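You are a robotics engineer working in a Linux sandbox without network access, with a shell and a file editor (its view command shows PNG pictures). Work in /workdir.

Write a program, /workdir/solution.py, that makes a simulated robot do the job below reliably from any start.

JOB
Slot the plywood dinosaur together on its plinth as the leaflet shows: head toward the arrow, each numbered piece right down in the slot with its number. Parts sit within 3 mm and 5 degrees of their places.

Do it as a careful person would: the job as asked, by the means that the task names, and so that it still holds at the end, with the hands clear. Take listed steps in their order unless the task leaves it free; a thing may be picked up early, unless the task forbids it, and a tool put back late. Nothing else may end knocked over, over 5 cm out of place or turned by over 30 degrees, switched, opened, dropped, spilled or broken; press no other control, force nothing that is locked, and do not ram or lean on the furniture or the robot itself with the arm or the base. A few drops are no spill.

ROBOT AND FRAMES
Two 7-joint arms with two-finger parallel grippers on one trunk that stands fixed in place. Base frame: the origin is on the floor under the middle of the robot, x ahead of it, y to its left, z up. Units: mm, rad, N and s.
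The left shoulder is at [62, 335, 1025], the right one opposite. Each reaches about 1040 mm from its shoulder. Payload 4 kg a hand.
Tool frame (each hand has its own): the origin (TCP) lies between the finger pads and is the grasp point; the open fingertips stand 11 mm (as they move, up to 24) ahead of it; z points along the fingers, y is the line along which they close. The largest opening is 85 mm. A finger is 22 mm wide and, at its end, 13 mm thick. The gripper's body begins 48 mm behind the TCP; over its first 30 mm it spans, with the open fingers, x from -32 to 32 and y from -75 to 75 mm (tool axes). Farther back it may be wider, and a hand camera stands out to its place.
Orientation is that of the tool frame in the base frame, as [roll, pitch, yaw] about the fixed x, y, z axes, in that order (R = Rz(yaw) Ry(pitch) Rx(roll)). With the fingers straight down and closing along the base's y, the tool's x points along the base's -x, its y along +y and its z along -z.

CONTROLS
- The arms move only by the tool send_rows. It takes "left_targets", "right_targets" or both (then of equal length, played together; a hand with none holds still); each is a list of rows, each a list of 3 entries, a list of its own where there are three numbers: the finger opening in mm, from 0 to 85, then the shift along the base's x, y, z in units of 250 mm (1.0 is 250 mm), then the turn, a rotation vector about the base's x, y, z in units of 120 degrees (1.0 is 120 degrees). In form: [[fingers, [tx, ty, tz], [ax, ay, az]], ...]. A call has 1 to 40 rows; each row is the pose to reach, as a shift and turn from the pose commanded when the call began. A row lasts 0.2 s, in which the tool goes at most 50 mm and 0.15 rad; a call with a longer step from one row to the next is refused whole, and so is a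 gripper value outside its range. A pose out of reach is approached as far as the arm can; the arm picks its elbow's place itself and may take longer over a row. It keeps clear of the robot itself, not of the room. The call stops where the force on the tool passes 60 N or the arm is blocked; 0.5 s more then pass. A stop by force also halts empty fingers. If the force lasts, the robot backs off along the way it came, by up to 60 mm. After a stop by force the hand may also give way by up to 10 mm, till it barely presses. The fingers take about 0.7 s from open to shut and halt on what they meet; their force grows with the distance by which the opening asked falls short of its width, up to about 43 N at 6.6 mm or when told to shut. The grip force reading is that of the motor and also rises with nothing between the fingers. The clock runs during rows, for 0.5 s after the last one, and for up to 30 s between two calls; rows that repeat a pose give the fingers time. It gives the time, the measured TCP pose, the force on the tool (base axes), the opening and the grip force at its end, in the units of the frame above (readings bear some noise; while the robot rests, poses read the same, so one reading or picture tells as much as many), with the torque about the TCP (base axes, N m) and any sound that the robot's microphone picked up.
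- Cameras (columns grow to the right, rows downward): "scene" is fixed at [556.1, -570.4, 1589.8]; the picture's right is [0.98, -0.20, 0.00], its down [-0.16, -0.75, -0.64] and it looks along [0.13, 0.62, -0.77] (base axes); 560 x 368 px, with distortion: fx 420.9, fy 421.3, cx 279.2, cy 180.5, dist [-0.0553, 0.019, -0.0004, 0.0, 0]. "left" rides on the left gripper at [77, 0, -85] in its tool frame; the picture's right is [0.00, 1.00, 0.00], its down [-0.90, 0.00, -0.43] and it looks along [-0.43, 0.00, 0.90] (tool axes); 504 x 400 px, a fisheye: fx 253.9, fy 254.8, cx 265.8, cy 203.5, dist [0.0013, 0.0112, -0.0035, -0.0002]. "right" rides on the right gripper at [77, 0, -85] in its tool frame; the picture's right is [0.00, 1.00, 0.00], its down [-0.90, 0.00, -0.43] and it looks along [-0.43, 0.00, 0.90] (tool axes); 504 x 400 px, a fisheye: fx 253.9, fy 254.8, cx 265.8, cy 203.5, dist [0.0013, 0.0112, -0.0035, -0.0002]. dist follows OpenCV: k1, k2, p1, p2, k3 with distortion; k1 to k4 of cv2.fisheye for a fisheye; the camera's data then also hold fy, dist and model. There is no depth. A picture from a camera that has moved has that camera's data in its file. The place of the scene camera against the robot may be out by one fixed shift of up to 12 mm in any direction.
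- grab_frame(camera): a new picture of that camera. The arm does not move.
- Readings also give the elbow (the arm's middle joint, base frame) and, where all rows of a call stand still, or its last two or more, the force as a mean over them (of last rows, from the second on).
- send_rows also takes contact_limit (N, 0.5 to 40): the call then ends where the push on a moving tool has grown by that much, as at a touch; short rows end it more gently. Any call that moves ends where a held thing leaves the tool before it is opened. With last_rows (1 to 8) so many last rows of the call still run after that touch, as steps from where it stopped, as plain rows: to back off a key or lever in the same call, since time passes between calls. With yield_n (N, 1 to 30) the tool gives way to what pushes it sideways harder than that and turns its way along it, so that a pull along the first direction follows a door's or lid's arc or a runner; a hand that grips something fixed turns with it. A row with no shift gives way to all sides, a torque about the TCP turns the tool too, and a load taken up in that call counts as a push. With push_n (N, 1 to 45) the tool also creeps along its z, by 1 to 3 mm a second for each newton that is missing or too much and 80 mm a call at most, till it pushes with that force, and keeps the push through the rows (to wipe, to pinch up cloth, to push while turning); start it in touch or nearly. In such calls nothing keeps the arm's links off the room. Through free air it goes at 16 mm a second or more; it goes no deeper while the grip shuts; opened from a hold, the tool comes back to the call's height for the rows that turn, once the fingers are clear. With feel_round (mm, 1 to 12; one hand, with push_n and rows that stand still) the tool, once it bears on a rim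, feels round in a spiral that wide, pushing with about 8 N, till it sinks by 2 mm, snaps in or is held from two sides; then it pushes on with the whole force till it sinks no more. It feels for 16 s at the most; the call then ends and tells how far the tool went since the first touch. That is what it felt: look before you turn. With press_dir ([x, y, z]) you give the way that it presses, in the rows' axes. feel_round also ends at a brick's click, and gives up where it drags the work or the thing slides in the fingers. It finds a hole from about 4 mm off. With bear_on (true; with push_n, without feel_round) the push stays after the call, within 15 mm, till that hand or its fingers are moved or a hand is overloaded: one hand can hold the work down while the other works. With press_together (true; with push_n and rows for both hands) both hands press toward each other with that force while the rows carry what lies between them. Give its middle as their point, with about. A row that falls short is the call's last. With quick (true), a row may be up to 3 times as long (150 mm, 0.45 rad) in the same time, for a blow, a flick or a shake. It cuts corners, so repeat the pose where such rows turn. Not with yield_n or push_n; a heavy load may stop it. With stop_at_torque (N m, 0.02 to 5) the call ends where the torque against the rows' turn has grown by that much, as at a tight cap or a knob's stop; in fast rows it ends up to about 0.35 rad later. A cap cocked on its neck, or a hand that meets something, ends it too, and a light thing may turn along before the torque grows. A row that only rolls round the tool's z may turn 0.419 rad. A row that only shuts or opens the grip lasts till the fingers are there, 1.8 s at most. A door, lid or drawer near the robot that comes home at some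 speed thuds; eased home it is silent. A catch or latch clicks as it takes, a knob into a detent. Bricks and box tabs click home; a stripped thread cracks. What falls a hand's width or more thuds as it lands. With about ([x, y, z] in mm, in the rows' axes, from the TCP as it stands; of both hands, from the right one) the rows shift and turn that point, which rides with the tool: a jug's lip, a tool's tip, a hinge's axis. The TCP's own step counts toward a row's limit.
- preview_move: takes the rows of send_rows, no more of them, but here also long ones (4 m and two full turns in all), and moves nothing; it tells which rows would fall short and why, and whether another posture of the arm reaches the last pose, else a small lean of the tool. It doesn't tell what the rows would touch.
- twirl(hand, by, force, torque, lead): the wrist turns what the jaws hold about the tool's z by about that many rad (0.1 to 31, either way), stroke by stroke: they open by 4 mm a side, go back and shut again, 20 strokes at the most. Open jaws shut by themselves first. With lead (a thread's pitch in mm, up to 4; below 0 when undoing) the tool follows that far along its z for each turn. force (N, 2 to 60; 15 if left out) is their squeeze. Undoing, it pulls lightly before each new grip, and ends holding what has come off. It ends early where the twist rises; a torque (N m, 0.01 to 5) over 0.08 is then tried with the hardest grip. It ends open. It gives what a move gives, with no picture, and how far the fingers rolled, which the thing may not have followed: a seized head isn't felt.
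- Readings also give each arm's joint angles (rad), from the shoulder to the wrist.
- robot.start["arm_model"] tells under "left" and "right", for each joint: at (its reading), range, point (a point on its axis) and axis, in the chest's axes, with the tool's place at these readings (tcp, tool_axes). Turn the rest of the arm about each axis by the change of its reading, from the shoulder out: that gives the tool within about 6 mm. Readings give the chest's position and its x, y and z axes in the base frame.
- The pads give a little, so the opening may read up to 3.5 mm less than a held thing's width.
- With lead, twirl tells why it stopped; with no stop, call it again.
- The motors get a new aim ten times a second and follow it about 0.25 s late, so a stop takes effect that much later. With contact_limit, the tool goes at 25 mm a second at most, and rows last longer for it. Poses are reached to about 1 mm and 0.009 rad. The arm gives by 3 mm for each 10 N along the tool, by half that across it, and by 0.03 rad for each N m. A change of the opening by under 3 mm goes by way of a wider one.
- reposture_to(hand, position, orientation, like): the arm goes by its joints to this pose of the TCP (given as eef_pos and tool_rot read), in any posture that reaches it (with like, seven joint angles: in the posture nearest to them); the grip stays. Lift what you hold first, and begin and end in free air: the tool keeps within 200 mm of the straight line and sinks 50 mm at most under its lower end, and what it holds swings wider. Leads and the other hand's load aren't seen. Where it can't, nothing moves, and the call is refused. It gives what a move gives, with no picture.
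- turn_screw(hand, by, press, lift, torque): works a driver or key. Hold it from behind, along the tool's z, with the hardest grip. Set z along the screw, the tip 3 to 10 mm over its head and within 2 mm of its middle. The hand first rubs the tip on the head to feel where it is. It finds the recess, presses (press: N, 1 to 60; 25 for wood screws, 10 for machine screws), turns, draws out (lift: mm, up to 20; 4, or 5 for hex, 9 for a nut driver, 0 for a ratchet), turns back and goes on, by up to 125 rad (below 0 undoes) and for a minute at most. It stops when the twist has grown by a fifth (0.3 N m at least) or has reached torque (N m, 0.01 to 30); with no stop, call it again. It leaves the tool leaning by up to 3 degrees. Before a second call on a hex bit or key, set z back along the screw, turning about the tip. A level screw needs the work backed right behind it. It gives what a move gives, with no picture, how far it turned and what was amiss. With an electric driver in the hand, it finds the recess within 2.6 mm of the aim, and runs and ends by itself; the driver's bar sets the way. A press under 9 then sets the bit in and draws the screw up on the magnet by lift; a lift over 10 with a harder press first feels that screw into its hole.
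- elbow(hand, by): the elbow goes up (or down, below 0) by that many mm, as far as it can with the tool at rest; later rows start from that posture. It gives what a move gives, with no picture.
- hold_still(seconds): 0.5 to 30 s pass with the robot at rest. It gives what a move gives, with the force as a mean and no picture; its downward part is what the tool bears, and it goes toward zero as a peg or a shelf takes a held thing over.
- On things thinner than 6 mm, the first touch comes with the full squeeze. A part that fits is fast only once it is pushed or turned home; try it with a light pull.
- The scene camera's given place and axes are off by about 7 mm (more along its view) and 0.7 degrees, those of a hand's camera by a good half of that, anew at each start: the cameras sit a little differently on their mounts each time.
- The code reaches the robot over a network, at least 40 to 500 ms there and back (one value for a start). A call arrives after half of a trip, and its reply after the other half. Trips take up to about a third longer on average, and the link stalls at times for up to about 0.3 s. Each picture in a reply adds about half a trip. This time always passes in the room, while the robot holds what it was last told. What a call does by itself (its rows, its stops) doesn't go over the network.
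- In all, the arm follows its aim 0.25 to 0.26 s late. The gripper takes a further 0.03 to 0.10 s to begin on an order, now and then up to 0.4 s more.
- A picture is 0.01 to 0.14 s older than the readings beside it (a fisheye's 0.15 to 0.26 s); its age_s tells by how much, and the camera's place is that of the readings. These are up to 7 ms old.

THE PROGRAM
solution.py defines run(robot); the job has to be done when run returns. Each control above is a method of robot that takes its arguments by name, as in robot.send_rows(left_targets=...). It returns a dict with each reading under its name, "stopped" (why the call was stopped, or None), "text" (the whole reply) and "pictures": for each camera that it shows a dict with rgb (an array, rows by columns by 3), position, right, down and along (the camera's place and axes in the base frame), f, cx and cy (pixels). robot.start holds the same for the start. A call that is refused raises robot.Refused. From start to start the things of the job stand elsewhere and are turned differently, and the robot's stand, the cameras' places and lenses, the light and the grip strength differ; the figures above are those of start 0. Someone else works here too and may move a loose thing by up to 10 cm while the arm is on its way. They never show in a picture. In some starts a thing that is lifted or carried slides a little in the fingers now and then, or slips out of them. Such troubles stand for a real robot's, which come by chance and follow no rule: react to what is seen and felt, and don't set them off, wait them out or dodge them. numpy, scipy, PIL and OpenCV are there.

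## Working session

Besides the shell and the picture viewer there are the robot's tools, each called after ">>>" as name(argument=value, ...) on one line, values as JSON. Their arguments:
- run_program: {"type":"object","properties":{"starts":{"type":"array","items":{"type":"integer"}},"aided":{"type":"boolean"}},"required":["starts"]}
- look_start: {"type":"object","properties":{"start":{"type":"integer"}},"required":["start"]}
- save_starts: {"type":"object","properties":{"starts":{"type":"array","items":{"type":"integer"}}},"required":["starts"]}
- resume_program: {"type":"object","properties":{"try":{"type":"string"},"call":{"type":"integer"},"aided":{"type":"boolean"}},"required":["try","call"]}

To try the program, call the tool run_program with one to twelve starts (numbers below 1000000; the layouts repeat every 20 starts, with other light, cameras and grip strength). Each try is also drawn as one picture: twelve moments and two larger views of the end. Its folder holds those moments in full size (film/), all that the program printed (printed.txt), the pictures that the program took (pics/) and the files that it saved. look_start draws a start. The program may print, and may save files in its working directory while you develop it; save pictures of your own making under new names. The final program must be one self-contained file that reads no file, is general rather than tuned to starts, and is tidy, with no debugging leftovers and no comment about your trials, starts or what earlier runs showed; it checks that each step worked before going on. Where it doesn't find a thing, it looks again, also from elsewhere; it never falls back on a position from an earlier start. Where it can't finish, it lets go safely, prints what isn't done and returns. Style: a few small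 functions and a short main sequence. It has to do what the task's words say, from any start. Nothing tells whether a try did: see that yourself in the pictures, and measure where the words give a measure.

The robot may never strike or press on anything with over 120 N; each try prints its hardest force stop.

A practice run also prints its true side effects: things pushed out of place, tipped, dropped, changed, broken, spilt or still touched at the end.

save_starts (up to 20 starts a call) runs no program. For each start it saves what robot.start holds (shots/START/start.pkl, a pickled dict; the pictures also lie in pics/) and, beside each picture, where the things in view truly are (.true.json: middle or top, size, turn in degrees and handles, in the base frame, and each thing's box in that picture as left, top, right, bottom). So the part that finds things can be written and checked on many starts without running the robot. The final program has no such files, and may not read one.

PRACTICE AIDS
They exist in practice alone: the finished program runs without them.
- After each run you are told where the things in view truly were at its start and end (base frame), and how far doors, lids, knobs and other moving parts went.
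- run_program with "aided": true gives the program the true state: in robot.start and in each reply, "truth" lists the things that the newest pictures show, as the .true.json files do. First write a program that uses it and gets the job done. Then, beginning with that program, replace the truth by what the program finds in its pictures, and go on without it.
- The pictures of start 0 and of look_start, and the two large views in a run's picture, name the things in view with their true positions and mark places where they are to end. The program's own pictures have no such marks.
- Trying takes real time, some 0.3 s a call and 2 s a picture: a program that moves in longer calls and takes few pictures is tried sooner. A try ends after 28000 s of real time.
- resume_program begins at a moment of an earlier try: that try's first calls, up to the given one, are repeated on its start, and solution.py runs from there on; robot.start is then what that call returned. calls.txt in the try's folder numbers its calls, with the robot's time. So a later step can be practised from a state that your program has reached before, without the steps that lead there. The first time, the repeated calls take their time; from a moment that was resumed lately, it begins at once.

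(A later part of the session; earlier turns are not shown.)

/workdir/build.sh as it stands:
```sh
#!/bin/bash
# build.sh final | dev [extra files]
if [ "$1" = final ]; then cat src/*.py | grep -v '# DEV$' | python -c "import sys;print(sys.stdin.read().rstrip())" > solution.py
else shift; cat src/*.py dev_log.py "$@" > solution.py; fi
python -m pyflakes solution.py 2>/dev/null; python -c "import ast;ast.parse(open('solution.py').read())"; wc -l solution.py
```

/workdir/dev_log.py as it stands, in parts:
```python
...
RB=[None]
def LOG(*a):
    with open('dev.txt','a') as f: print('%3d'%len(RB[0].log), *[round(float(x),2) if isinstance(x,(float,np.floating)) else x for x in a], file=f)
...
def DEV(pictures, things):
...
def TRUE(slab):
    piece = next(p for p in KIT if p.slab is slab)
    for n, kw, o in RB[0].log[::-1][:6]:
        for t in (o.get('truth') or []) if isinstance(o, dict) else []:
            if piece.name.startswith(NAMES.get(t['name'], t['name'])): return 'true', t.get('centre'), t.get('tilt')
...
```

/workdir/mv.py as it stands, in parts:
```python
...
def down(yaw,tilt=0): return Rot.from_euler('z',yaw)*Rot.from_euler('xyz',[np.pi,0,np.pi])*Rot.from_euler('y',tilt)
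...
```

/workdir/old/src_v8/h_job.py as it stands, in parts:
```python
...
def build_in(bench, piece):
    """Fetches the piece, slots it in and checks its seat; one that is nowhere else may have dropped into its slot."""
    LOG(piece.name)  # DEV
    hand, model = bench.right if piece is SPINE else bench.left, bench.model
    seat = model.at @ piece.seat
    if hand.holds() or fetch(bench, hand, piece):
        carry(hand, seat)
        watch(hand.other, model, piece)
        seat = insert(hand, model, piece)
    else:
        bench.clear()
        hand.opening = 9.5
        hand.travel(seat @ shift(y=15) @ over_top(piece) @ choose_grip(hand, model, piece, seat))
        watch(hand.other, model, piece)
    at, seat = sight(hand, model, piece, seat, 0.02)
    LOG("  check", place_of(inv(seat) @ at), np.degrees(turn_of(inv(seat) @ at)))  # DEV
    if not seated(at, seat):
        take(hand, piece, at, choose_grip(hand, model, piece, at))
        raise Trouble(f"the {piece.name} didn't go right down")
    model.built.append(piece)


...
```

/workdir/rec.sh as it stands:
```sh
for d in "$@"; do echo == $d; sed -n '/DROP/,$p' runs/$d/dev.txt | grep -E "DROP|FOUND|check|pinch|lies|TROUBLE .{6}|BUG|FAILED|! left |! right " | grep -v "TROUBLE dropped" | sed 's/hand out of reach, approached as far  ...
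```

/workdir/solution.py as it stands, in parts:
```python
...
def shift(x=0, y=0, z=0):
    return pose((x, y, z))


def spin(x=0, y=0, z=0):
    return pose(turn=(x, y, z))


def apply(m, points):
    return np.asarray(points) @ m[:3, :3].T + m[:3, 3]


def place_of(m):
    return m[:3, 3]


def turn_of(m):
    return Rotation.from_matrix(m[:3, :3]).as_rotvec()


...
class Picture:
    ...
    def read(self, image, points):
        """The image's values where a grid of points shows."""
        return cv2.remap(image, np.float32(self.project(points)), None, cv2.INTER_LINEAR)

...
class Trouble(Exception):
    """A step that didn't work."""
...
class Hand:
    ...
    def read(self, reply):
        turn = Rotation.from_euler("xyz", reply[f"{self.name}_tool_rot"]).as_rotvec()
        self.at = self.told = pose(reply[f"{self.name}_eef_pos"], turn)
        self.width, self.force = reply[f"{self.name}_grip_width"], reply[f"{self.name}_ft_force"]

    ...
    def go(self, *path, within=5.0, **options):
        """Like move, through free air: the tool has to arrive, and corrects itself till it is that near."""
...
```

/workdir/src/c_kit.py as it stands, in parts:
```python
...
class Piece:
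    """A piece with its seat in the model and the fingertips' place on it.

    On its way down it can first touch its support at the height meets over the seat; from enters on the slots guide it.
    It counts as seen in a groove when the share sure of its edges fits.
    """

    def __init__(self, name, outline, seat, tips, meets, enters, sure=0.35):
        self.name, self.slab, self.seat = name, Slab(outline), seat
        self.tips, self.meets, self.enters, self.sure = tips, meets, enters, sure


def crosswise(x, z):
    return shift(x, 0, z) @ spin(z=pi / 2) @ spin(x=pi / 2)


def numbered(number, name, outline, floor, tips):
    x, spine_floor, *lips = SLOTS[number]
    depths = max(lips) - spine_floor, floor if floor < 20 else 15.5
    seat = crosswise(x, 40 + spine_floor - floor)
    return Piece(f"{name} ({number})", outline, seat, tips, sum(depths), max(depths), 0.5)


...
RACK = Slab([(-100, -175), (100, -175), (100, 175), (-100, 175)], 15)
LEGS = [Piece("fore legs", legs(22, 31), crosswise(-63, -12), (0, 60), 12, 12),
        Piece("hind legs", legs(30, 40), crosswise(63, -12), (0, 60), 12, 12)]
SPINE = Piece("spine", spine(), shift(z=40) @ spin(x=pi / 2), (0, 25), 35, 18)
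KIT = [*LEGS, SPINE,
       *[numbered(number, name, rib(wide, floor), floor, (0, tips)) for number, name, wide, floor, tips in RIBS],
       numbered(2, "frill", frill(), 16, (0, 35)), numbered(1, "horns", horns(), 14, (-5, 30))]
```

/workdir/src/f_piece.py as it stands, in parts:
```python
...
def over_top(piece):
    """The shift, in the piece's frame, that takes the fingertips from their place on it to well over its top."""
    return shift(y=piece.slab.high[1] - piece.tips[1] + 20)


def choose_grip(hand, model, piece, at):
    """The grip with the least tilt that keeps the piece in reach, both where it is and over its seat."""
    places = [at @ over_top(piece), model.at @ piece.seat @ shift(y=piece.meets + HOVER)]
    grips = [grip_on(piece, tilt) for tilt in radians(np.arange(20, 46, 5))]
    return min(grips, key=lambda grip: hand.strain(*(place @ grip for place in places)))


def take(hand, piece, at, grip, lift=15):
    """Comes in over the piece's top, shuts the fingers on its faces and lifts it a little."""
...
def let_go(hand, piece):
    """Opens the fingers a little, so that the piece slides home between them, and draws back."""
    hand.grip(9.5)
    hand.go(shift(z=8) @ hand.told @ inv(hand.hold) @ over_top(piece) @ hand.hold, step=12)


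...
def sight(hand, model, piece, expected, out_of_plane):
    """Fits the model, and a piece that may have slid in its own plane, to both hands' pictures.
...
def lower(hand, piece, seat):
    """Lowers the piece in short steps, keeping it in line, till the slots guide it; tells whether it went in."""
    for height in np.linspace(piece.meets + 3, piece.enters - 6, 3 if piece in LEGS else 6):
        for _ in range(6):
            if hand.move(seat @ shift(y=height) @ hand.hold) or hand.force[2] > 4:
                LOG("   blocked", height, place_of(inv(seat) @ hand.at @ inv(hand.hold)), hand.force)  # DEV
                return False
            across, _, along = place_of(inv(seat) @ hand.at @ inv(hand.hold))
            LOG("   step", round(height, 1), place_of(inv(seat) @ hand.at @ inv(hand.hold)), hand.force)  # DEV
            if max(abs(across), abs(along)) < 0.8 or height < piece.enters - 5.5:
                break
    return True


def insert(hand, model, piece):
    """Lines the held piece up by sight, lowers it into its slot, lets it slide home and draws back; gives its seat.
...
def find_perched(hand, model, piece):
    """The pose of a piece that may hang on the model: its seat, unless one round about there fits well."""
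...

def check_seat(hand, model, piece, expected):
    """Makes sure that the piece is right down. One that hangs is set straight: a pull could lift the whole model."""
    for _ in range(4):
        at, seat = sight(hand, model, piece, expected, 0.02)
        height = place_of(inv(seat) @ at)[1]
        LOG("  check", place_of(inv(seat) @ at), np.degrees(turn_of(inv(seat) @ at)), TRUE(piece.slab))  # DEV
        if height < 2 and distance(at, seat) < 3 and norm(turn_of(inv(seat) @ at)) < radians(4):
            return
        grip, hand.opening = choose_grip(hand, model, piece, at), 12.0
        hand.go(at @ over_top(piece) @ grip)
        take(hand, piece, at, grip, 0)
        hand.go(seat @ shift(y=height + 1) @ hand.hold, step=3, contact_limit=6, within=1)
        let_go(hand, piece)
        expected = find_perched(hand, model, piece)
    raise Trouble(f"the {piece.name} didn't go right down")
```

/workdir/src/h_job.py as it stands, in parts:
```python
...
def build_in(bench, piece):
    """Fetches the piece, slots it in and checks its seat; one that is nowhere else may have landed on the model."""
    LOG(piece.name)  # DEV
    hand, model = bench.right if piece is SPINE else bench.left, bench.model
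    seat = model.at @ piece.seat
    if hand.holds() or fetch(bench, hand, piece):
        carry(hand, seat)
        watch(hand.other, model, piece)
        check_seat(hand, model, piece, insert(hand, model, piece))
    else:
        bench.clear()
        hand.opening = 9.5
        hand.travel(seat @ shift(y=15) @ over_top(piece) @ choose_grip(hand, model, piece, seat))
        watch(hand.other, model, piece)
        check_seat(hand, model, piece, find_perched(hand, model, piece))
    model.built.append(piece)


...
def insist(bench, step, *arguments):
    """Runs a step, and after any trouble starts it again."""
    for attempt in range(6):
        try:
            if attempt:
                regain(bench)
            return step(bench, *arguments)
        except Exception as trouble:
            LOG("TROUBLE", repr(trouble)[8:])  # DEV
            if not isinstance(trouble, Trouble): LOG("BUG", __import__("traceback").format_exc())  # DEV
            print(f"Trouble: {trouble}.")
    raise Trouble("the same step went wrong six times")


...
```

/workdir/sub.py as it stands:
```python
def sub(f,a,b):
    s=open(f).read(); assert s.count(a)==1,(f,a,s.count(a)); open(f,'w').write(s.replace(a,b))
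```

View /workdir/v/a.png

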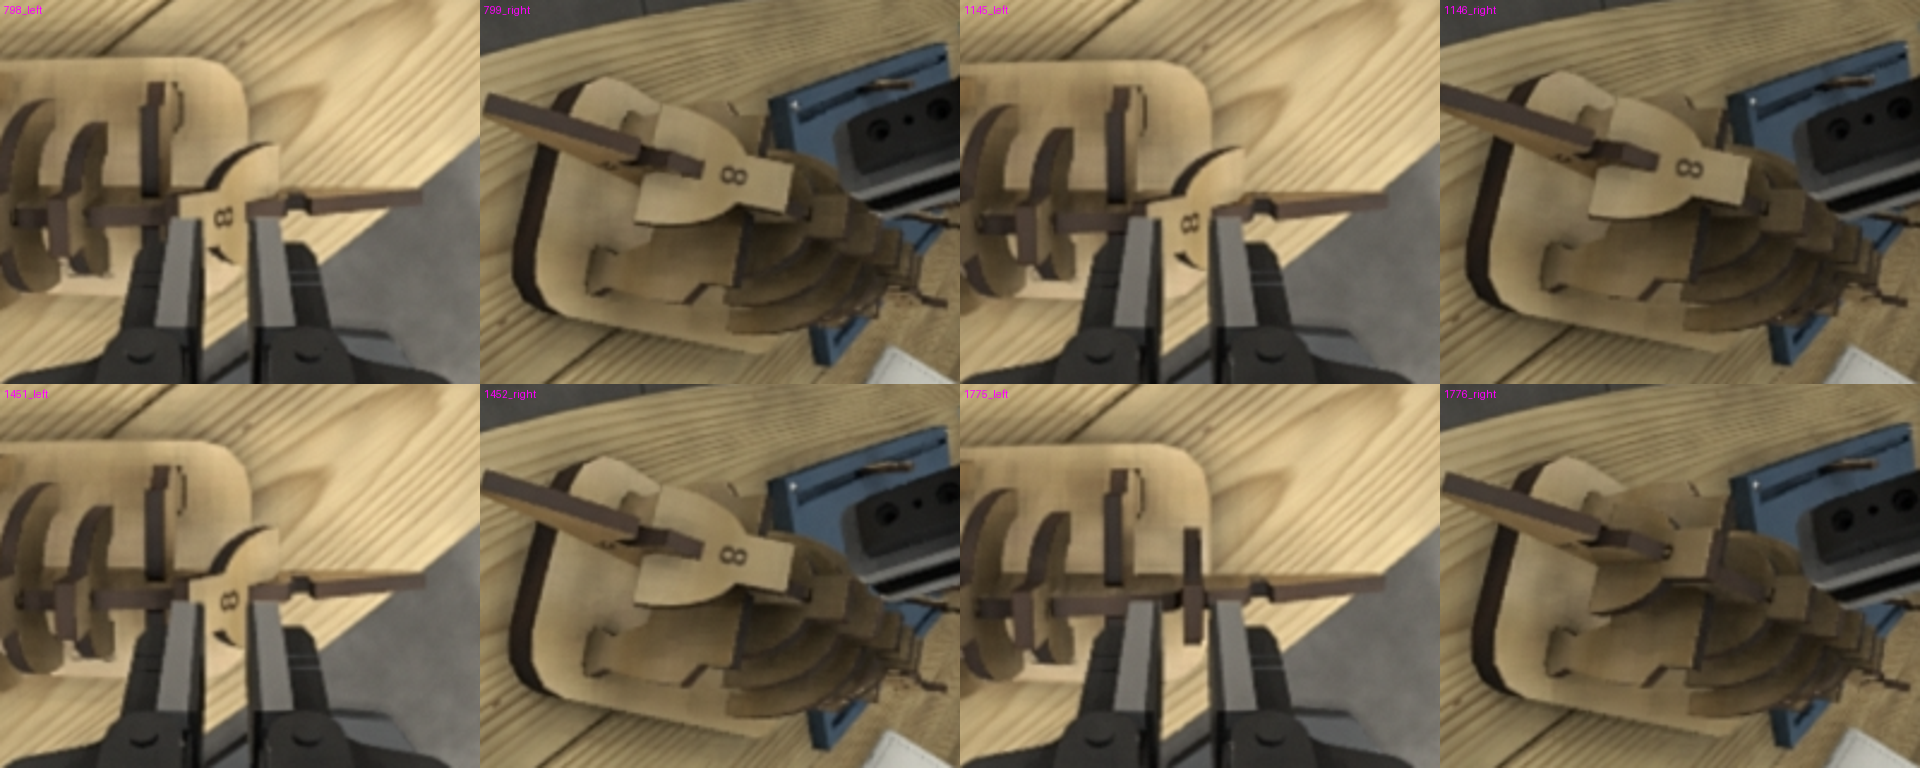

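```bash
cd /workdir && python - <<'E'
from sub import sub
f='src/f_piece.py'; h='src/h_job.py'; c='src/c_kit.py'
sub(c,'''    On its way down it can first touch its support at the height meets over the seat; from enters on the slots guide it.''',
'''    On its way down it can first touch its support at the height meets over the seat; from guided on the slots lead it.''')
sub(c,'tips, meets, enters, sure=0.35','tips, meets, guided, sure=0.35')
sub(c,'self.tips, self.meets, self.enters, self.sure = tips, meets, enters, sure','self.tips, self.meets, self.guided, self.sure = tips, meets, guided, sure')
sub(c,'''    depths = max(lips) - spine_floor, floor if floor < 20 else 15.5
    seat = crosswise(x, 40 + spine_floor - floor)
    return Piece(f"{name} ({number})", outline, seat, tips, sum(depths), max(depths), 0.5)''',
'''    meets, guided = max(lips) - spine_floor + (floor if floor < 20 else 15.5), min(lips) - spine_floor - 3
    return Piece(f"{name} ({number})", outline, crosswise(x, 40 + spine_floor - floor), tips, meets, guided, 0.5)''')
sub(c,'crosswise(-63, -12), (0, 60), 12, 12)','crosswise(-63, -12), (0, 60), 12, 6)')
sub(c,'crosswise(63, -12), (0, 60), 12, 12)','crosswise(63, -12), (0, 60), 12, 6)')
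sub(c,'(0, 25), 35, 18)','(0, 25), 35, 12)')
sub(f,'np.linspace(piece.meets + 3, piece.enters - 6,','np.linspace(piece.meets + 3, piece.guided,')
sub(f,'height < piece.enters - 5.5','height == piece.guided')
s=open(f).read()
a=s.index('def check_seat(')
s=s[:a]+'''def straighten(hand, model, piece, at, seat):
    """Takes a hanging piece near its top, sets it upright over its slot and lets go; a pull could lift the model."""
    off, top = inv(seat) @ at, shift(y=piece.tips[1] + 10)
    lean = turn_of(off)[0]
    at = at @ top @ spin(x=np.clip(lean, -0.25, 0.25) - lean) @ inv(top)
    grip, hand.opening = shift(y=5) @ choose_grip(hand, model, piece, at), 14.0
    hand.go(at @ over_top(piece) @ grip)
    take(hand, piece, at, grip, 0)
    hand.go(seat @ shift(y=place_of(off)[1] + 1) @ hand.hold, step=3, contact_limit=6, within=1)
    let_go(hand, piece)


def seated(at, seat):
    off = inv(seat) @ at
    LOG("  check", place_of(off), np.degrees(turn_of(off)))  # DEV
    return place_of(off)[1] < 2 and norm(place_of(off)) < 3 and norm(turn_of(off)) < radians(4)


def check_seat(hand, model, piece, seat):
    """Makes sure that the piece is right down."""
    with suppress(Trouble):
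        if seated(*sight(hand, model, piece, seat, 0.02)):
            return
    for _ in range(4):
        at, seat = sight(hand, model, piece, find_perched(hand, model, piece), 0.02)
        if seated(at, seat):
            return
        straighten(hand, model, piece, at, seat)
    raise Trouble(f"the {piece.name} didn't go right down")


'''
open(f,'w').write(s)
sub(h,'check_seat(hand, model, piece, insert(hand, model, piece))','seat = insert(hand, model, piece)')
sub(h,'''        check_seat(hand, model, piece, find_perched(hand, model, piece))''','''    check_seat(hand, model, piece, seat)''')
E
./build.sh final; awk 'length>120' solution.py; python -c "
from lib import *
for p in KIT: print(p.name, round(p.meets,1), round(p.guided,1), np.linspace(p.meets+3,p.guided,6)[-1]==p.guided, p.slab.high[1]-p.tips[1])"
cat > dev_hang.py <<'E'
_lower = lower
RNG = np.random.default_rng()
def lower(hand, piece, seat):
    k = KIT.index(piece)
    if k == 2 or (k < 2 and RNG.random() < 0.5): return _lower(hand, piece, seat)
    z = RNG.choice([-1, 1]) * RNG.uniform(3, 5)
    if piece.name.startswith(('large', 'small')): z = abs(z)
    h = 13 if k < 2 else piece.guided + 3 + (4 if z < 0 else 1.8)
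    LOG('DROP', piece.name, z)
    for height in np.linspace(piece.meets + 3, h, 4):
        hand.go(seat @ shift(0, height, z) @ hand.hold, within=1)
    return True
def find_fallen(*a):
    RB[0].grab_frame(camera='scene')
_straighten = straighten
def straighten(hand, model, piece, at, seat):
    LOG('  FOUND true', TRUE(piece.slab), apply(at, piece.slab.middle))
    _straighten(hand, model, piece, at, seat)
E
./build.sh dev dev_hang.py; sed -i 's/for attempt in range(6):/for attempt in range(3):/' solution.py
```

```text
1203 solution.py
fore legs 12 6 True 27.0
hind legs 12 6 True 27.0
spine 35 12 True 26.799999999999997
shoulder rib (3) 29.0 8.8 True 18.299999999999997
chest rib (4) 28.3 9.3 True 18.299999999999997
belly rib (5) 28.3 9.5 True 19.0
flank rib (6) 28.1 9.3 True 19.200000000000003
loin rib (7) 29.0 8.9 True 18.299999999999997
large tail bone (8) 32.5 8.6 True 18.15
small tail bone (9) 28.5 8 True 14.0
frill (2) 29.5 10.5 True 32.7
horns (1) 26.4 8.5 True 36.0
1312 solution.py
```

>>> run_program(starts=[51,52,53], aided=true)

```text
start 51: the program ran to its end; ended at 1409 s after 759 calls; force stops 0; side effects: none; picture: runs/036_start51/film.png
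truly, at the start (base frame, mm): model plinth middle [674.0, -292.0, 749.0], turned -145.0 degrees; fore leg piece middle [755.0, 129.0, 790.0], turned -90.0 degrees; hind leg piece middle [755.0, 17.0, 790.0], turned -90.0 degrees; dinosaur spine middle [643.0, 125.0, 772.0], turned -90.0 degrees; horn piece middle [699.0, 96.0, 779.0], turned -90.0 degrees; neck frill middle [755.0, 243.0, 780.0], turned -90.0 degrees; shoulder rib middle [587.0, 9.0, 776.0], turned -90.0 degrees; chest rib middle [699.0, 247.0, 781.0], turned -90.0 degrees; belly rib middle [699.0, 11.0, 785.0], turned -90.0 degrees; flank rib middle [587.0, 247.0, 778.0], turned -90.0 degrees; loin rib middle [587.0, 155.0, 773.0], turned -90.0 degrees; large tail bone middle [699.0, 157.0, 769.0], turned -90.0 degrees; small tail bone middle [587.0, 83.0, 767.0], turned -90.0 degrees; green plug middle [562.0, 416.0, 746.0], turned 180.0 degrees; blue plug middle [605.0, 438.0, 746.0], turned 180.0 degrees; yellow plug middle [691.0, 406.0, 746.0], turned 180.0 degrees
truly, at the end (base frame, mm): model plinth middle [617.0, -174.0, 749.0], turned -136.0 degrees; fore leg piece middle [662.0, -130.0, 789.0], turned -46.0 degrees; hind leg piece middle [572.0, -218.0, 789.0], turned -46.0 degrees; dinosaur spine middle [616.0, -174.0, 824.0], turned -136.0 degrees; horn piece middle [699.0, 96.0, 779.0], turned -90.0 degrees; neck frill middle [755.0, 243.0, 780.0], turned -90.0 degrees; shoulder rib middle [647.0, -144.0, 830.0], turned -46.0 degrees; chest rib middle [631.0, -159.0, 828.0], turned -46.0 degrees; belly rib middle [617.0, -174.0, 826.0], turned -45.0 degrees; flank rib middle [602.0, -188.0, 831.0], turned -46.0 degrees; loin rib middle [587.0, -203.0, 833.0], turned -46.0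 degrees; large tail bone middle [554.0, -235.0, 826.0], turned -45.0 degrees; small tail bone middle [540.0, -249.0, 829.0], turned -45.0 degrees; planet gear middle [596.0, -480.0, 747.0], turned -90.0 degrees; red plug middle [648.0, 452.0, 746.0], turned 180.0 degrees; yellow plug middle [691.0, 406.0, 746.0], turned 180.0 degrees
Trouble: the left hand was stopped on its way.
Trouble: the fingers missed the large tail bone (8).
Trouble: the left hand was stopped on its way.
Trouble: the left hand was stopped on its way.
Trouble: the model or the small tail bone (9) isn't where it should be.
Giving up: the same step went wrong six times.
Not in place: small tail bone (9), frill (2), horns (1).

start 52: the program ran to its end; ended at 704 s after 342 calls; force stops 0; side effects: none; picture: runs/036_start52/film.png
truly, at the start (base frame, mm): model plinth middle [656.0, -92.0, 749.0], turned 50.0 degrees; fore leg piece middle [755.0, 229.0, 790.0], turned -90.0 degrees; hind leg piece middle [755.0, 117.0, 790.0], turned -90.0 degrees; dinosaur spine middle [643.0, 225.0, 772.0], turned -90.0 degrees; horn piece middle [699.0, 196.0, 779.0], turned -90.0 degrees; neck frill middle [755.0, 343.0, 780.0], turned -90.0 degrees; shoulder rib middle [587.0, 109.0, 776.0], turned -90.0 degrees; chest rib middle [699.0, 347.0, 781.0], turned -90.0 degrees; belly rib middle [699.0, 111.0, 785.0], turned -90.0 degrees; flank rib middle [587.0, 347.0, 778.0], turned -90.0 degrees; loin rib middle [587.0, 255.0, 773.0], turned -90.0 degrees; large tail bone middle [699.0, 257.0, 769.0], turned -90.0 degrees; small tail bone middle [587.0, 183.0, 767.0], turned -90.0 degrees; green plug middle [562.0, 516.0, 746.0], turned 180.0 degrees; blue plug middle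 [605.0, 538.0, 746.0], turned 180.0 degrees; yellow plug middle [691.0, 506.0, 746.0], turned 180.0 degrees
truly, at the end (base frame, mm): model plinth middle [625.0, -64.0, 749.0], turned -133.0 degrees; fore leg piece middle [668.0, -17.0, 789.0], turned -43.0 degrees; hind leg piece middle [613.0, -77.0, 761.0], turned -43.0 degrees; dinosaur spine middle [643.0, 225.0, 772.0], turned -90.0 degrees; horn piece middle [699.0, 196.0, 779.0], turned -90.0 degrees; neck frill middle [755.0, 343.0, 780.0], turned -90.0 degrees; shoulder rib middle [587.0, 109.0, 776.0], turned -90.0 degrees; chest rib middle [699.0, 347.0, 781.0], turned -90.0 degrees; belly rib middle [699.0, 111.0, 785.0], turned -90.0 degrees; flank rib middle [587.0, 347.0, 778.0], turned -90.0 degrees; loin rib middle [587.0, 255.0, 773.0], turned -90.0 degrees; large tail bone middle [699.0, 257.0, 769.0], turned -90.0 degrees; small tail bone middle [587.0, 183.0, 767.0], turned -90.0 degrees; planet gear middle [596.0, -380.0, 747.0], turned -90.0 degrees; green plug middle [562.0, 516.0, 746.0], turned 180.0 degrees; ring gear middle [611.0, -500.0, 747.0], turned -90.0 degrees
Trouble: the model or the hind legs isn't where it should be.
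Trouble: the model or the hind legs isn't where it should be.
Trouble: the model or the hind legs isn't where it should be.
Giving up: the same step went wrong six times.
Not in place: hind legs, spine, shoulder rib (3), chest rib (4), belly rib (5), flank rib (6), loin rib (7), large tail bone (8), small tail bone (9), frill (2), horns (1).

start 53: the program ran to its end; ended at 632 s after 295 calls; force stops 0; side effects: none; picture: runs/036_start53/film.png
truly, at the start (base frame, mm): model plinth middle [627.0, -223.0, 749.0], turned 73.0 degrees; fore leg piece middle [755.0, 129.0, 790.0], turned -90.0 degrees; hind leg piece middle [755.0, 17.0, 790.0], turned -90.0 degrees; dinosaur spine middle [643.0, 125.0, 772.0], turned -90.0 degrees; horn piece middle [699.0, 96.0, 779.0], turned -90.0 degrees; neck frill middle [755.0, 243.0, 780.0], turned -90.0 degrees; shoulder rib middle [587.0, 9.0, 776.0], turned -90.0 degrees; chest rib middle [699.0, 247.0, 781.0], turned -90.0 degrees; belly rib middle [699.0, 11.0, 785.0], turned -90.0 degrees; flank rib middle [587.0, 247.0, 778.0], turned -90.0 degrees; loin rib middle [587.0, 155.0, 773.0], turned -90.0 degrees; large tail bone middle [699.0, 157.0, 769.0], turned -90.0 degrees; small tail bone middle [587.0, 83.0, 767.0], turned -90.0 degrees; green plug middle [562.0, 416.0, 746.0], turned 180.0 degrees; blue plug middle [605.0, 438.0, 746.0], turned 180.0 degrees; yellow plug middle [691.0, 406.0, 746.0], turned 180.0 degrees
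truly, at the end (base frame, mm): model plinth middle [621.0, -160.0, 749.0], turned -134.0 degrees; fore leg piece middle [635.0, -147.0, 761.0], turned -44.0 degrees; hind leg piece middle [755.0, 17.0, 790.0], turned -90.0 degrees; dinosaur spine middle [643.0, 125.0, 772.0], turned -90.0 degrees; horn piece middle [699.0, 96.0, 779.0], turned -90.0 degrees; neck frill middle [755.0, 243.0, 780.0], turned -90.0 degrees; shoulder rib middle [587.0, 9.0, 776.0], turned -90.0 degrees; chest rib middle [699.0, 247.0, 781.0], turned -90.0 degrees; belly rib middle [699.0, 11.0, 785.0], turned -90.0 degrees; flank rib middle [587.0, 247.0, 778.0], turned -90.0 degrees; loin rib middle [587.0, 155.0, 773.0], turned -90.0 degrees; large tail bone middle [699.0, 157.0, 769.0], turned -90.0 degrees; small tail bone middle [587.0, 83.0, 767.0], turned -90.0 degrees; green plug middle [562.0, 416.0, 746.0], turned 180.0 degrees; blue plug middle [605.0, 438.0, 746.0], turned 180.0 degrees; planet gear middle [596.0, -480.0, 747.0], turned -90.0 degrees
Trouble: the model or the fore legs isn't where it should be.
Trouble: the model or the fore legs isn't where it should be.
Trouble: the model or the fore legs isn't where it should be.
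Giving up: the same step went wrong six times.
Not in place: fore legs, hind legs, spine, shoulder rib (3), chest rib (4), belly rib (5), flank rib (6), loin rib (7), large tail bone (8), small tail bone (9), frill (2), horns (1).
```

```bash
cd /workdir && ls && ls old && wc -l src/* && cat build.sh && ./rec.sh 036_start51 2>&1 | head -80
```

```text
base.py
build.sh
cal0.py
cal17R.npy
case205.pkl
dev_drop.py
dev_giveup.py
dev_hang.py
dev_level.py
dev_log.py
dev_resume.py
dev_slip.py
e1.py
e2.py
e3.py
e4.py
e5.py
fits.py
ik.py
j1.py
lg.py
lib.py
mkdrop.sh
moved.py
mv.py
off.py
old
pics
pics.py
rec.sh
runs
shape0.py
shape1.py
shape2.py
shape3.py
shape4.py
shape5.py
sheet.py
shots
showposes.pkl
solution.py
src
start0
sub.py
t1.py
t2.py
t3.py
t4.py
t5.py
t6.py
tab.py
v
views.pkl
x1.py
x2.py
x3.py
x4.py
x5.py
x6.py
x7.py
x8.py
final_v5.py
final_v7.py
final_v9.py
sol_v1.py
src0
src_v2
src_v3
src_v4
src_v5
src_v6
src_v7
src_v8
src_v9
   83 src/a_head.py
  229 src/b_vision.py
   98 src/c_kit.py
  136 src/d_hands.py
  172 src/e_setup.py
  161 src/f_piece.py
  221 src/g_fallen.py
  136 src/h_job.py
 1236 total
#!/bin/bash
# build.sh final | dev [extra files]
if [ "$1" = final ]; then cat src/*.py | grep -v '# DEV$' | python -c "import sys;print(sys.stdin.read().rstrip())" > solution.py
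else shift; cat src/*.py dev_log.py "$@" > solution.py; fi
python -m pyflakes solution.py 2>/dev/null; python -c "import ast;ast.parse(open('solution.py').read())"; wc -l solution.py
== 036_start51
231 DROP shoulder rib (3) -3.62
243   check [ 4.37  7.86 -4.99] [3.54 0.14 6.42]
245   FOUND perched? 0.62 [ 652.69 -136.19  841.16] [ -0.5   13.31 -17.95] ('true', [652.0, -138.0, 842.0], 6)
247   check [ -1.8   14.89 -14.23] [19.67 -0.31 -3.11]
247   FOUND true ('true', [652.0, -138.0, 842.0], 21) [ 652.58 -136.94  842.82]
256   FOUND perched? 0.76 [ 649.27 -139.96  829.98] [-0.65  0.27  0.18] ('true', [649.0, -141.0, 830.0], 0)
258   check [-0.41  0.31  0.  ] [-0.08 -0.06 -0.46]
277 DROP chest rib (4) -4.6
285   check [ 1.75 15.7   0.5 ] [-0.36 -0.01 -0.39]
287   FOUND perched? 0.79 [ 638.13 -151.16  840.29] [-0.83 12.65 -5.37] ('true', [638.0, -152.0, 840.0], 1)
289   check [ 0.65 12.17 -3.03] [-3.34  0.21  0.76]
289   FOUND true ('true', [637.0, -152.0, 840.0], 6) [ 638.08 -152.01  839.69]
310   FOUND perched? 0.69 [ 637.48 -151.37  840.  ] [ -0.9   13.36 -13.78] ('true', [637.0, -152.0, 840.0], 12)
312   check [ -0.33  13.49 -13.45] [14.29 -0.71 -0.5 ]
312   FOUND true ('true', [637.0, -152.0, 840.0], 13) [ 637.7  -151.41  840.03]
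321   FOUND perched? 0.71 [ 634.34 -154.59  827.84] [-0.7   0.24 -0.48] ('true', [634.0, -155.0, 828.0], 0)
323   check [-0.2   0.17  0.04] [-0.03  0.43 -0.37]
342 DROP belly rib (5) -3.15
350   check [ 0.05 13.33 -9.27] [ 7.68 -0.1  -0.25]
352   FOUND perched? 0.54 [ 623.43 -164.59  838.46] [ -0.86  13.36 -16.22] ('true', [622.0, -167.0, 839.0], 5)
354   check [-0.44 12.94 -9.87] [ 7.36 -0.69 -0.28]
354   FOUND true ('true', [623.0, -166.0, 839.0], 10) [ 622.73 -165.85  838.38]
363   FOUND perched? 0.73 [ 619.1  -169.11  826.57] [-0.9   0.71 -0.48] ('true', [619.0, -170.0, 826.0], 0)
365   check [-0.22  0.41 -0.06] [ 0.12  0.08 -0.32]
384 DROP flank rib (6) 3.77
393   check [-0.21 12.67  4.45] [-0.18 -0.05 -0.13]
395   FOUND perched? 0.66 [ 600.17 -187.    843.77] [-1.   13.17  7.34] ('true', [600.0, -188.0, 844.0], 0)
397   check [-0.07 12.64  4.88] [-0.39 -0.14 -0.1 ]
397   FOUND true ('true', [600.0, -188.0, 844.0], 0) [ 600.61 -187.37  843.42]
406   FOUND perched? 0.55 [ 605.9  -181.13  831.33] [-1.47  0.55 -3.85] ('true', [606.0, -182.0, 831.0], 0)
408   check [-0.34 -0.03 -0.19] [-0.07 -0.55 -0.41]
428 DROP loin rib (7) -3.59
437   check [-0.22  0.06  0.23] [-0.26  0.04 -0.12]
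456 DROP large tail bone (8) 3.79
467   FOUND perched? 0.63 [ 559.11 -225.49  834.65] [-1.31 14.58 13.52] ('true', [559.0, -226.0, 835.0], 41)
469   check [-0.47 14.32 14.24] [-40.98  -0.33  -0.49]
469   FOUND true ('true', [559.0, -226.0, 835.0], 41) [ 559.2  -225.65  834.62]
471 TROUBLE 'the left hand was stopped on its way')
520   FOUND perched? 0.64 [ 559.07 -225.7   834.35] [ 0.01 13.85 14.43] ('true', [559.0, -227.0, 835.0], 41)
522   check [-0.66 14.14 14.13] [-40.47   1.09  -1.28]
522   FOUND true ('true', [559.0, -227.0, 835.0], 41) [ 559.34 -225.82  834.64]
533 TROUBLE 'the fingers missed the large tail bone (8)')
585   FOUND perched? 0.55 [ 560.45 -227.02  833.37] [0.06 8.76 6.48] ('true', [560.0, -228.0, 834.0], 19)
587   check [-0.56  9.25  6.51] [-19.67   1.74  -1.26]
587   FOUND true ('true', [560.0, -228.0, 834.0], 19) [ 560.89 -227.33  833.87]
604   FOUND perched? 0.57 [ 559.95 -228.05  825.37] [-0.1  -0.55  0.03] ('true', [560.0, -229.0, 826.0], 0)
606   check [-0.44  0.    0.16] [-0.46  0.43 -0.49]
625 DROP small tail bone (9) 3.11
638   FOUND perched? 0.67 [ 545.53 -242.21  828.93] [-0.49 14.68 12.6 ] ('true', [545.0, -244.0, 829.0], 48)
640   check [-0.53 15.14 13.17] [-47.59   1.15  -1.28]
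640   FOUND true ('true', [545.0, -244.0, 829.0], 48) [ 545.71 -242.32  829.06]
642 TROUBLE 'the left hand was stopped on its way')
691   FOUND perched? 0.61 [ 545.28 -241.89  829.02] [-0.14 13.37 13.14] ('true', [545.0, -243.0, 829.0], 44)
693   check [-0.92 13.65 11.79] [-42.2    1.91  -2.1 ]
693   FOUND true ('true', [545.0, -243.0, 829.0], 44) [ 545.51 -242.14  829.12]
699 TROUBLE 'the left hand was stopped on its way')
750   FOUND perched? 0.32 [ 572.04 -217.77  835.91] [ 1.87 14.93 -7.18] ('true', [540.0, -249.0, 829.0], 44)
752 TROUBLE "the model or the small tail bone (9) isn't where it should be")
```

```bash
cd /workdir && cat src/f_piece* src/h_job*
```

```text
# ---------------------------------------------------------------- one piece

CARRY = TABLE + 155
HOVER = 35


def grip_on(piece, tilt):
    """The tool's pose in the piece's frame; the spine is held from its tail's side."""
    side = spin(y=pi) if piece is SPINE else np.eye(4)
    return shift(*piece.tips) @ side @ spin(z=tilt) @ spin(x=pi / 2) @ shift(z=-24)


def over_top(piece):
    """The shift, in the piece's frame, that takes the fingertips from their place on it to well over its top."""
    return shift(y=piece.slab.high[1] - piece.tips[1] + 20)


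def choose_grip(hand, model, piece, at):
    """The grip with the least tilt that keeps the piece in reach, both where it is and over its seat."""
    places = [at @ over_top(piece), model.at @ piece.seat @ shift(y=piece.meets + HOVER)]
    grips = [grip_on(piece, tilt) for tilt in radians(np.arange(20, 46, 5))]
    return min(grips, key=lambda grip: hand.strain(*(place @ grip for place in places)))


def take(hand, piece, at, grip, lift=15):
    """Comes in over the piece's top, shuts the fingers on its faces and lifts it a little."""
    opening = hand.opening
    hand.go(at @ grip, step=8, contact_limit=8, within=2)
    hand.grip(0)
    LOG("  picked", piece.name, hand.width, place_of(hand.at) - place_of(at @ grip), np.degrees(turn_of(inv(grip_on(piece, 0)) @ grip)))  # DEV
    if not hand.holds():
        hand.grip(opening)
        raise Trouble(f"the fingers missed the {piece.name}")
    hand.hold = inv(at) @ hand.at
    hand.go(shift(z=lift) @ hand.told, step=8)


def let_go(hand, piece):
    """Opens the fingers a little, so that the piece slides home between them, and draws back."""
    hand.grip(9.5)
    hand.go(shift(z=8) @ hand.told @ inv(hand.hold) @ over_top(piece) @ hand.hold, step=12)


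def watch(hand, model, piece):
    """Sets the idle hand so that its camera sees the piece's face as it goes in."""
    point, heading = apply(model.at @ piece.seat, (0, piece.meets + 28, 0)), heading_of(model.at)
    if piece is SPINE:
        goal, posture = view(point, 230, heading + pi / 2, radians(55), pi / 2), UPRIGHT
    else:
        goal, posture = view(point, 180, heading - radians(160), radians(60), -pi / 2), SIDELONG
    hand.opening = 26.0
    if norm(turn_of(goal @ inv(hand.at))) > 0.2:
        hand.travel(goal @ shift(z=-80), posture)
    if distance(hand.at, goal) > 8:
        hand.go(goal)


def sight(hand, model, piece, expected, out_of_plane):
    """Fits the model, and a piece that may have slid in its own plane, to both hands' pictures.

    Gives the piece's pose, and its seat as its supports really stand.
    """
    own, side = hand.look(), hand.other.look()
    _, near = follow(side, piece.slab, expected, model.slabs())
    loose = [near @ shift(*piece.tips), Play((2, 3, 0.25), (out_of_plane, 0.004, 0.03)), inv(shift(*piece.tips))]
    own.eye.append(Play(0.6, 0.001))
    side.eye.append(Play(1.5, 0.003))
    base = [model.at, Play((4, 4, 0.5), (0.001, 0.001, 0.02))]
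    things = model.things(base)
    *shares, share = fit([own, side], [*things, (piece.slab, loose)], (8, 5, 3, 2, 1.5))
    DEV([own, side], [*things, (piece.slab, loose)])  # DEV
    LOG("  sight", np.array(shares), round(share, 2), "off", place_of(inv(expected) @ resolve(loose)), np.degrees(turn_of(inv(expected) @ resolve(loose))), "model", place_of(inv(model.at) @ resolve(base)))  # DEV
    if np.mean(shares) < 0.25 or share < 0.3:
        raise Trouble(f"the model or the {piece.name} isn't where it should be")
    model.at = resolve(base)
    supports = [] if piece in LEGS else LEGS if piece is SPINE else [SPINE]
    seats = [resolve(chain) @ inv(part.seat) @ piece.seat
             for part, (_, chain) in zip(model.built, things[1:]) if part in supports]
    return resolve(loose), between(seats[0], seats[-1], 0.5) if seats else model.at @ piece.seat


def carry(hand, seat):
    hand.go(hand.leaned(raised(hand.told @ inv(hand.hold), CARRY) @ hand.hold))
    hand.go(hand.leaned(raised(seat, CARRY) @ hand.hold))


def lower(hand, piece, seat):
    """Lowers the piece in short steps, keeping it in line, till the slots guide it; tells whether it went in."""
    for height in np.linspace(piece.meets + 3, piece.guided, 3 if piece in LEGS else 6):
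        for _ in range(6):
            if hand.move(seat @ shift(y=height) @ hand.hold) or hand.force[2] > 4:
                LOG("   blocked", height, place_of(inv(seat) @ hand.at @ inv(hand.hold)), hand.force)  # DEV
                return False
            across, _, along = place_of(inv(seat) @ hand.at @ inv(hand.hold))
            LOG("   step", round(height, 1), place_of(inv(seat) @ hand.at @ inv(hand.hold)), hand.force)  # DEV
            if max(abs(across), abs(along)) < 0.8 or height == piece.guided:
                break
    return True


def insert(hand, model, piece):
    """Lines the held piece up by sight, lowers it into its slot, lets it slide home and draws back; gives its seat.

    It is never pressed down: a push on the head or the tail would lever the spine out of the legs.
    """
    seat = model.at @ piece.seat
    for _ in range(8):
        for height in (HOVER, 4):
            hand.go(seat @ shift(y=piece.meets + height) @ hand.hold, step=15)
            if not hand.holds():
                raise Trouble(f"the {piece.name} slipped out of the fingers")
            held, seat = sight(hand, model, piece, hand.at @ inv(hand.hold), 0.004)
            hand.hold = inv(held) @ hand.at
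        if lower(hand, piece, seat):
            let_go(hand, piece)
            return seat
    raise Trouble(f"the {piece.name} didn't enter its slot")


def find_perched(hand, model, piece):
    """The pose of a piece that may hang on the model: its seat, unless one round about there fits well."""
    pictures, seat, middle = [hand.look(), hand.other.look()], model.at @ piece.seat, shift(*piece.slab.middle)
    guesses = [seat @ shift(0, up, along) @ middle @ spin(x=lean) @ inv(middle)
               for up, along, lean in product((4, 12), range(-12, 13, 6), (-0.7, -0.35, 0, 0.35, 0.7))]
    finds = [settle(pictures, piece.slab, at, model.slabs()[1:]) for at in guesses]
    share, at = best(finds, 1)[0]  # DEV
    LOG("  FOUND perched?", share, apply(at, piece.slab.middle), place_of(inv(seat) @ at), TRUE(piece.slab))  # DEV
    return best([(0.42, seat), *finds], 1)[0][1]


def straighten(hand, model, piece, at, seat):
    """Takes a hanging piece near its top, sets it upright over its slot and lets go; a pull could lift the model."""
    off, top = inv(seat) @ at, shift(y=piece.tips[1] + 10)
    lean = turn_of(off)[0]
    at = at @ top @ spin(x=np.clip(lean, -0.25, 0.25) - lean) @ inv(top)
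    grip, hand.opening = shift(y=5) @ choose_grip(hand, model, piece, at), 14.0
    hand.go(at @ over_top(piece) @ grip)
    take(hand, piece, at, grip, 0)
    hand.go(seat @ shift(y=place_of(off)[1] + 1) @ hand.hold, step=3, contact_limit=6, within=1)
    let_go(hand, piece)


def seated(at, seat):
    off = inv(seat) @ at
    LOG("  check", place_of(off), np.degrees(turn_of(off)))  # DEV
    return place_of(off)[1] < 2 and norm(place_of(off)) < 3 and norm(turn_of(off)) < radians(4)


def check_seat(hand, model, piece, seat):
    """Makes sure that the piece is right down."""
    with suppress(Trouble):
        if seated(*sight(hand, model, piece, seat, 0.02)):
            return
    for _ in range(4):
        at, seat = sight(hand, model, piece, find_perched(hand, model, piece), 0.02)
        if seated(at, seat):
            return
        straighten(hand, model, piece, at, seat)
    raise Trouble(f"the {piece.name} didn't go right down")


# ---------------------------------------------------------------- the job

class Bench:
    """The two hands, the rack, the model, and the pinches that have been tried on fallen pieces."""

    def __init__(self, robot):
        self.left, self.right = Hand(robot, "left", 1), Hand(robot, "right", -1)
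        self.left.other, self.right.other = self.right, self.left
        self.rack, self.model, self.pinches = Rack(), Model(), []

    def missing(self):
        return [piece for piece in KIT if piece not in self.model.built]

    def clear(self):
        for step in (self.left.rise, self.right.rise, self.right.park, self.left.park):
            step()


def set_up(bench):
    """Gets to know the cameras, puts the plinth in its working place and finds the pieces in the rack."""
    left, right, rack, model = bench.left, bench.right, bench.rack, bench.model
    right.park()
    rack.find(left)
    left.park()
    model.find(right, place_of(rack.at)[1] - 320)
    calibrate(right, model, radians(30))
    bring_plinth(right, model, rack)
    right.park()
    calibrate(left, model, radians(-42))
    rack.survey(left, KIT)


def fetch(bench, hand, piece):
    """Takes the piece from its groove, or from wherever else it has got to; tells whether it was found."""
    left, rack, model = bench.left, bench.rack, bench.model
    at = rack.locate(left, piece)
    if at is None:
        rack.survey(left, bench.missing())
        at = rack.locate(left, piece)
    if at is None:
        return piece is not SPINE and recover(bench, piece)
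    if hand is left:
        watch(bench.right, model, piece)
    else:
        left.park()
    grip, hand.opening = choose_grip(hand, model, piece, at), 26.0
    hand.travel(at @ over_top(piece) @ grip)
    take(hand, piece, at, grip)
    return True


def build_in(bench, piece):
    """Fetches the piece, slots it in and checks its seat; one that is nowhere else may have landed on the model."""
    LOG(piece.name)  # DEV
    hand, model = bench.right if piece is SPINE else bench.left, bench.model
    seat = model.at @ piece.seat
    if hand.holds() or fetch(bench, hand, piece):
        carry(hand, seat)
        watch(hand.other, model, piece)
        seat = insert(hand, model, piece)
    else:
        bench.clear()
        hand.opening = 9.5
        hand.travel(seat @ shift(y=15) @ over_top(piece) @ choose_grip(hand, model, piece, seat))
        watch(hand.other, model, piece)
    check_seat(hand, model, piece, seat)
    model.built.append(piece)


def inspect(bench):
    """Looks at the finished model from three sides; a piece that isn't seen in its place counts as not done."""
    model, pictures = bench.model, []
    bench.clear()
    for hand, heading in [(bench.right, 100), (bench.right, 30), (bench.left, -42)]:
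        hand.travel(view(apply(model.at, (0, 0, 60)), 240, radians(heading), radians(35)))
        pictures.append(hand.look())
        hand.park()
    things = model.things([model.at, Play((4, 4, 0.5), (0.001, 0.001, 0.02))])
    shares = fit(pictures, things)[1:]
    DEV(pictures, things)  # DEV
    LOG("inspect", shares)  # DEV
    model.built = [piece for piece, share in zip(model.built, shares) if share > 0.2]


def regain(bench):
    """Takes the hands clear and finds the model anew; a plinth that is still bare is brought back to its place."""
    bench.clear()
    hand, model = bench.left if bench.right.holds() else bench.right, bench.model
    if model.built:
        model.find(hand, place_of(model.at)[1])
    elif bench.rack.spots:
        bring_plinth(hand, model, bench.rack)
    hand.park()


def insist(bench, step, *arguments):
    """Runs a step, and after any trouble starts it again."""
    for attempt in range(6):
        try:
            if attempt:
                regain(bench)
            return step(bench, *arguments)
        except Exception as trouble:
            LOG("TROUBLE", repr(trouble)[8:])  # DEV
            if not isinstance(trouble, Trouble): LOG("BUG", __import__("traceback").format_exc())  # DEV
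            print(f"Trouble: {trouble}.")
    raise Trouble("the same step went wrong six times")


def put_back(bench):
    """Parks the hands, and sets a piece that is still in one of them back into its groove."""
    bench.clear()
    for hand in (bench.left, bench.right):
        if hand.holds():
            spot = bench.rack.spots[bench.missing()[0]] @ hand.hold
            hand.travel(shift(z=40) @ spot)
            hand.move(spot, step=5, contact_limit=4)
            hand.grip(12)
            hand.park()


def run(robot):
    bench = Bench(robot)
    try:
        insist(bench, set_up)
        for piece in KIT:
            insist(bench, build_in, piece)
        insist(bench, inspect)
    except Trouble as trouble:
        print(f"Giving up: {trouble}.")
        with suppress(Trouble):
            insist(bench, put_back)
    missing = ", ".join(piece.name for piece in bench.missing())
    print(f"Not in place: {missing}." if missing else "The dinosaur is complete.")
```

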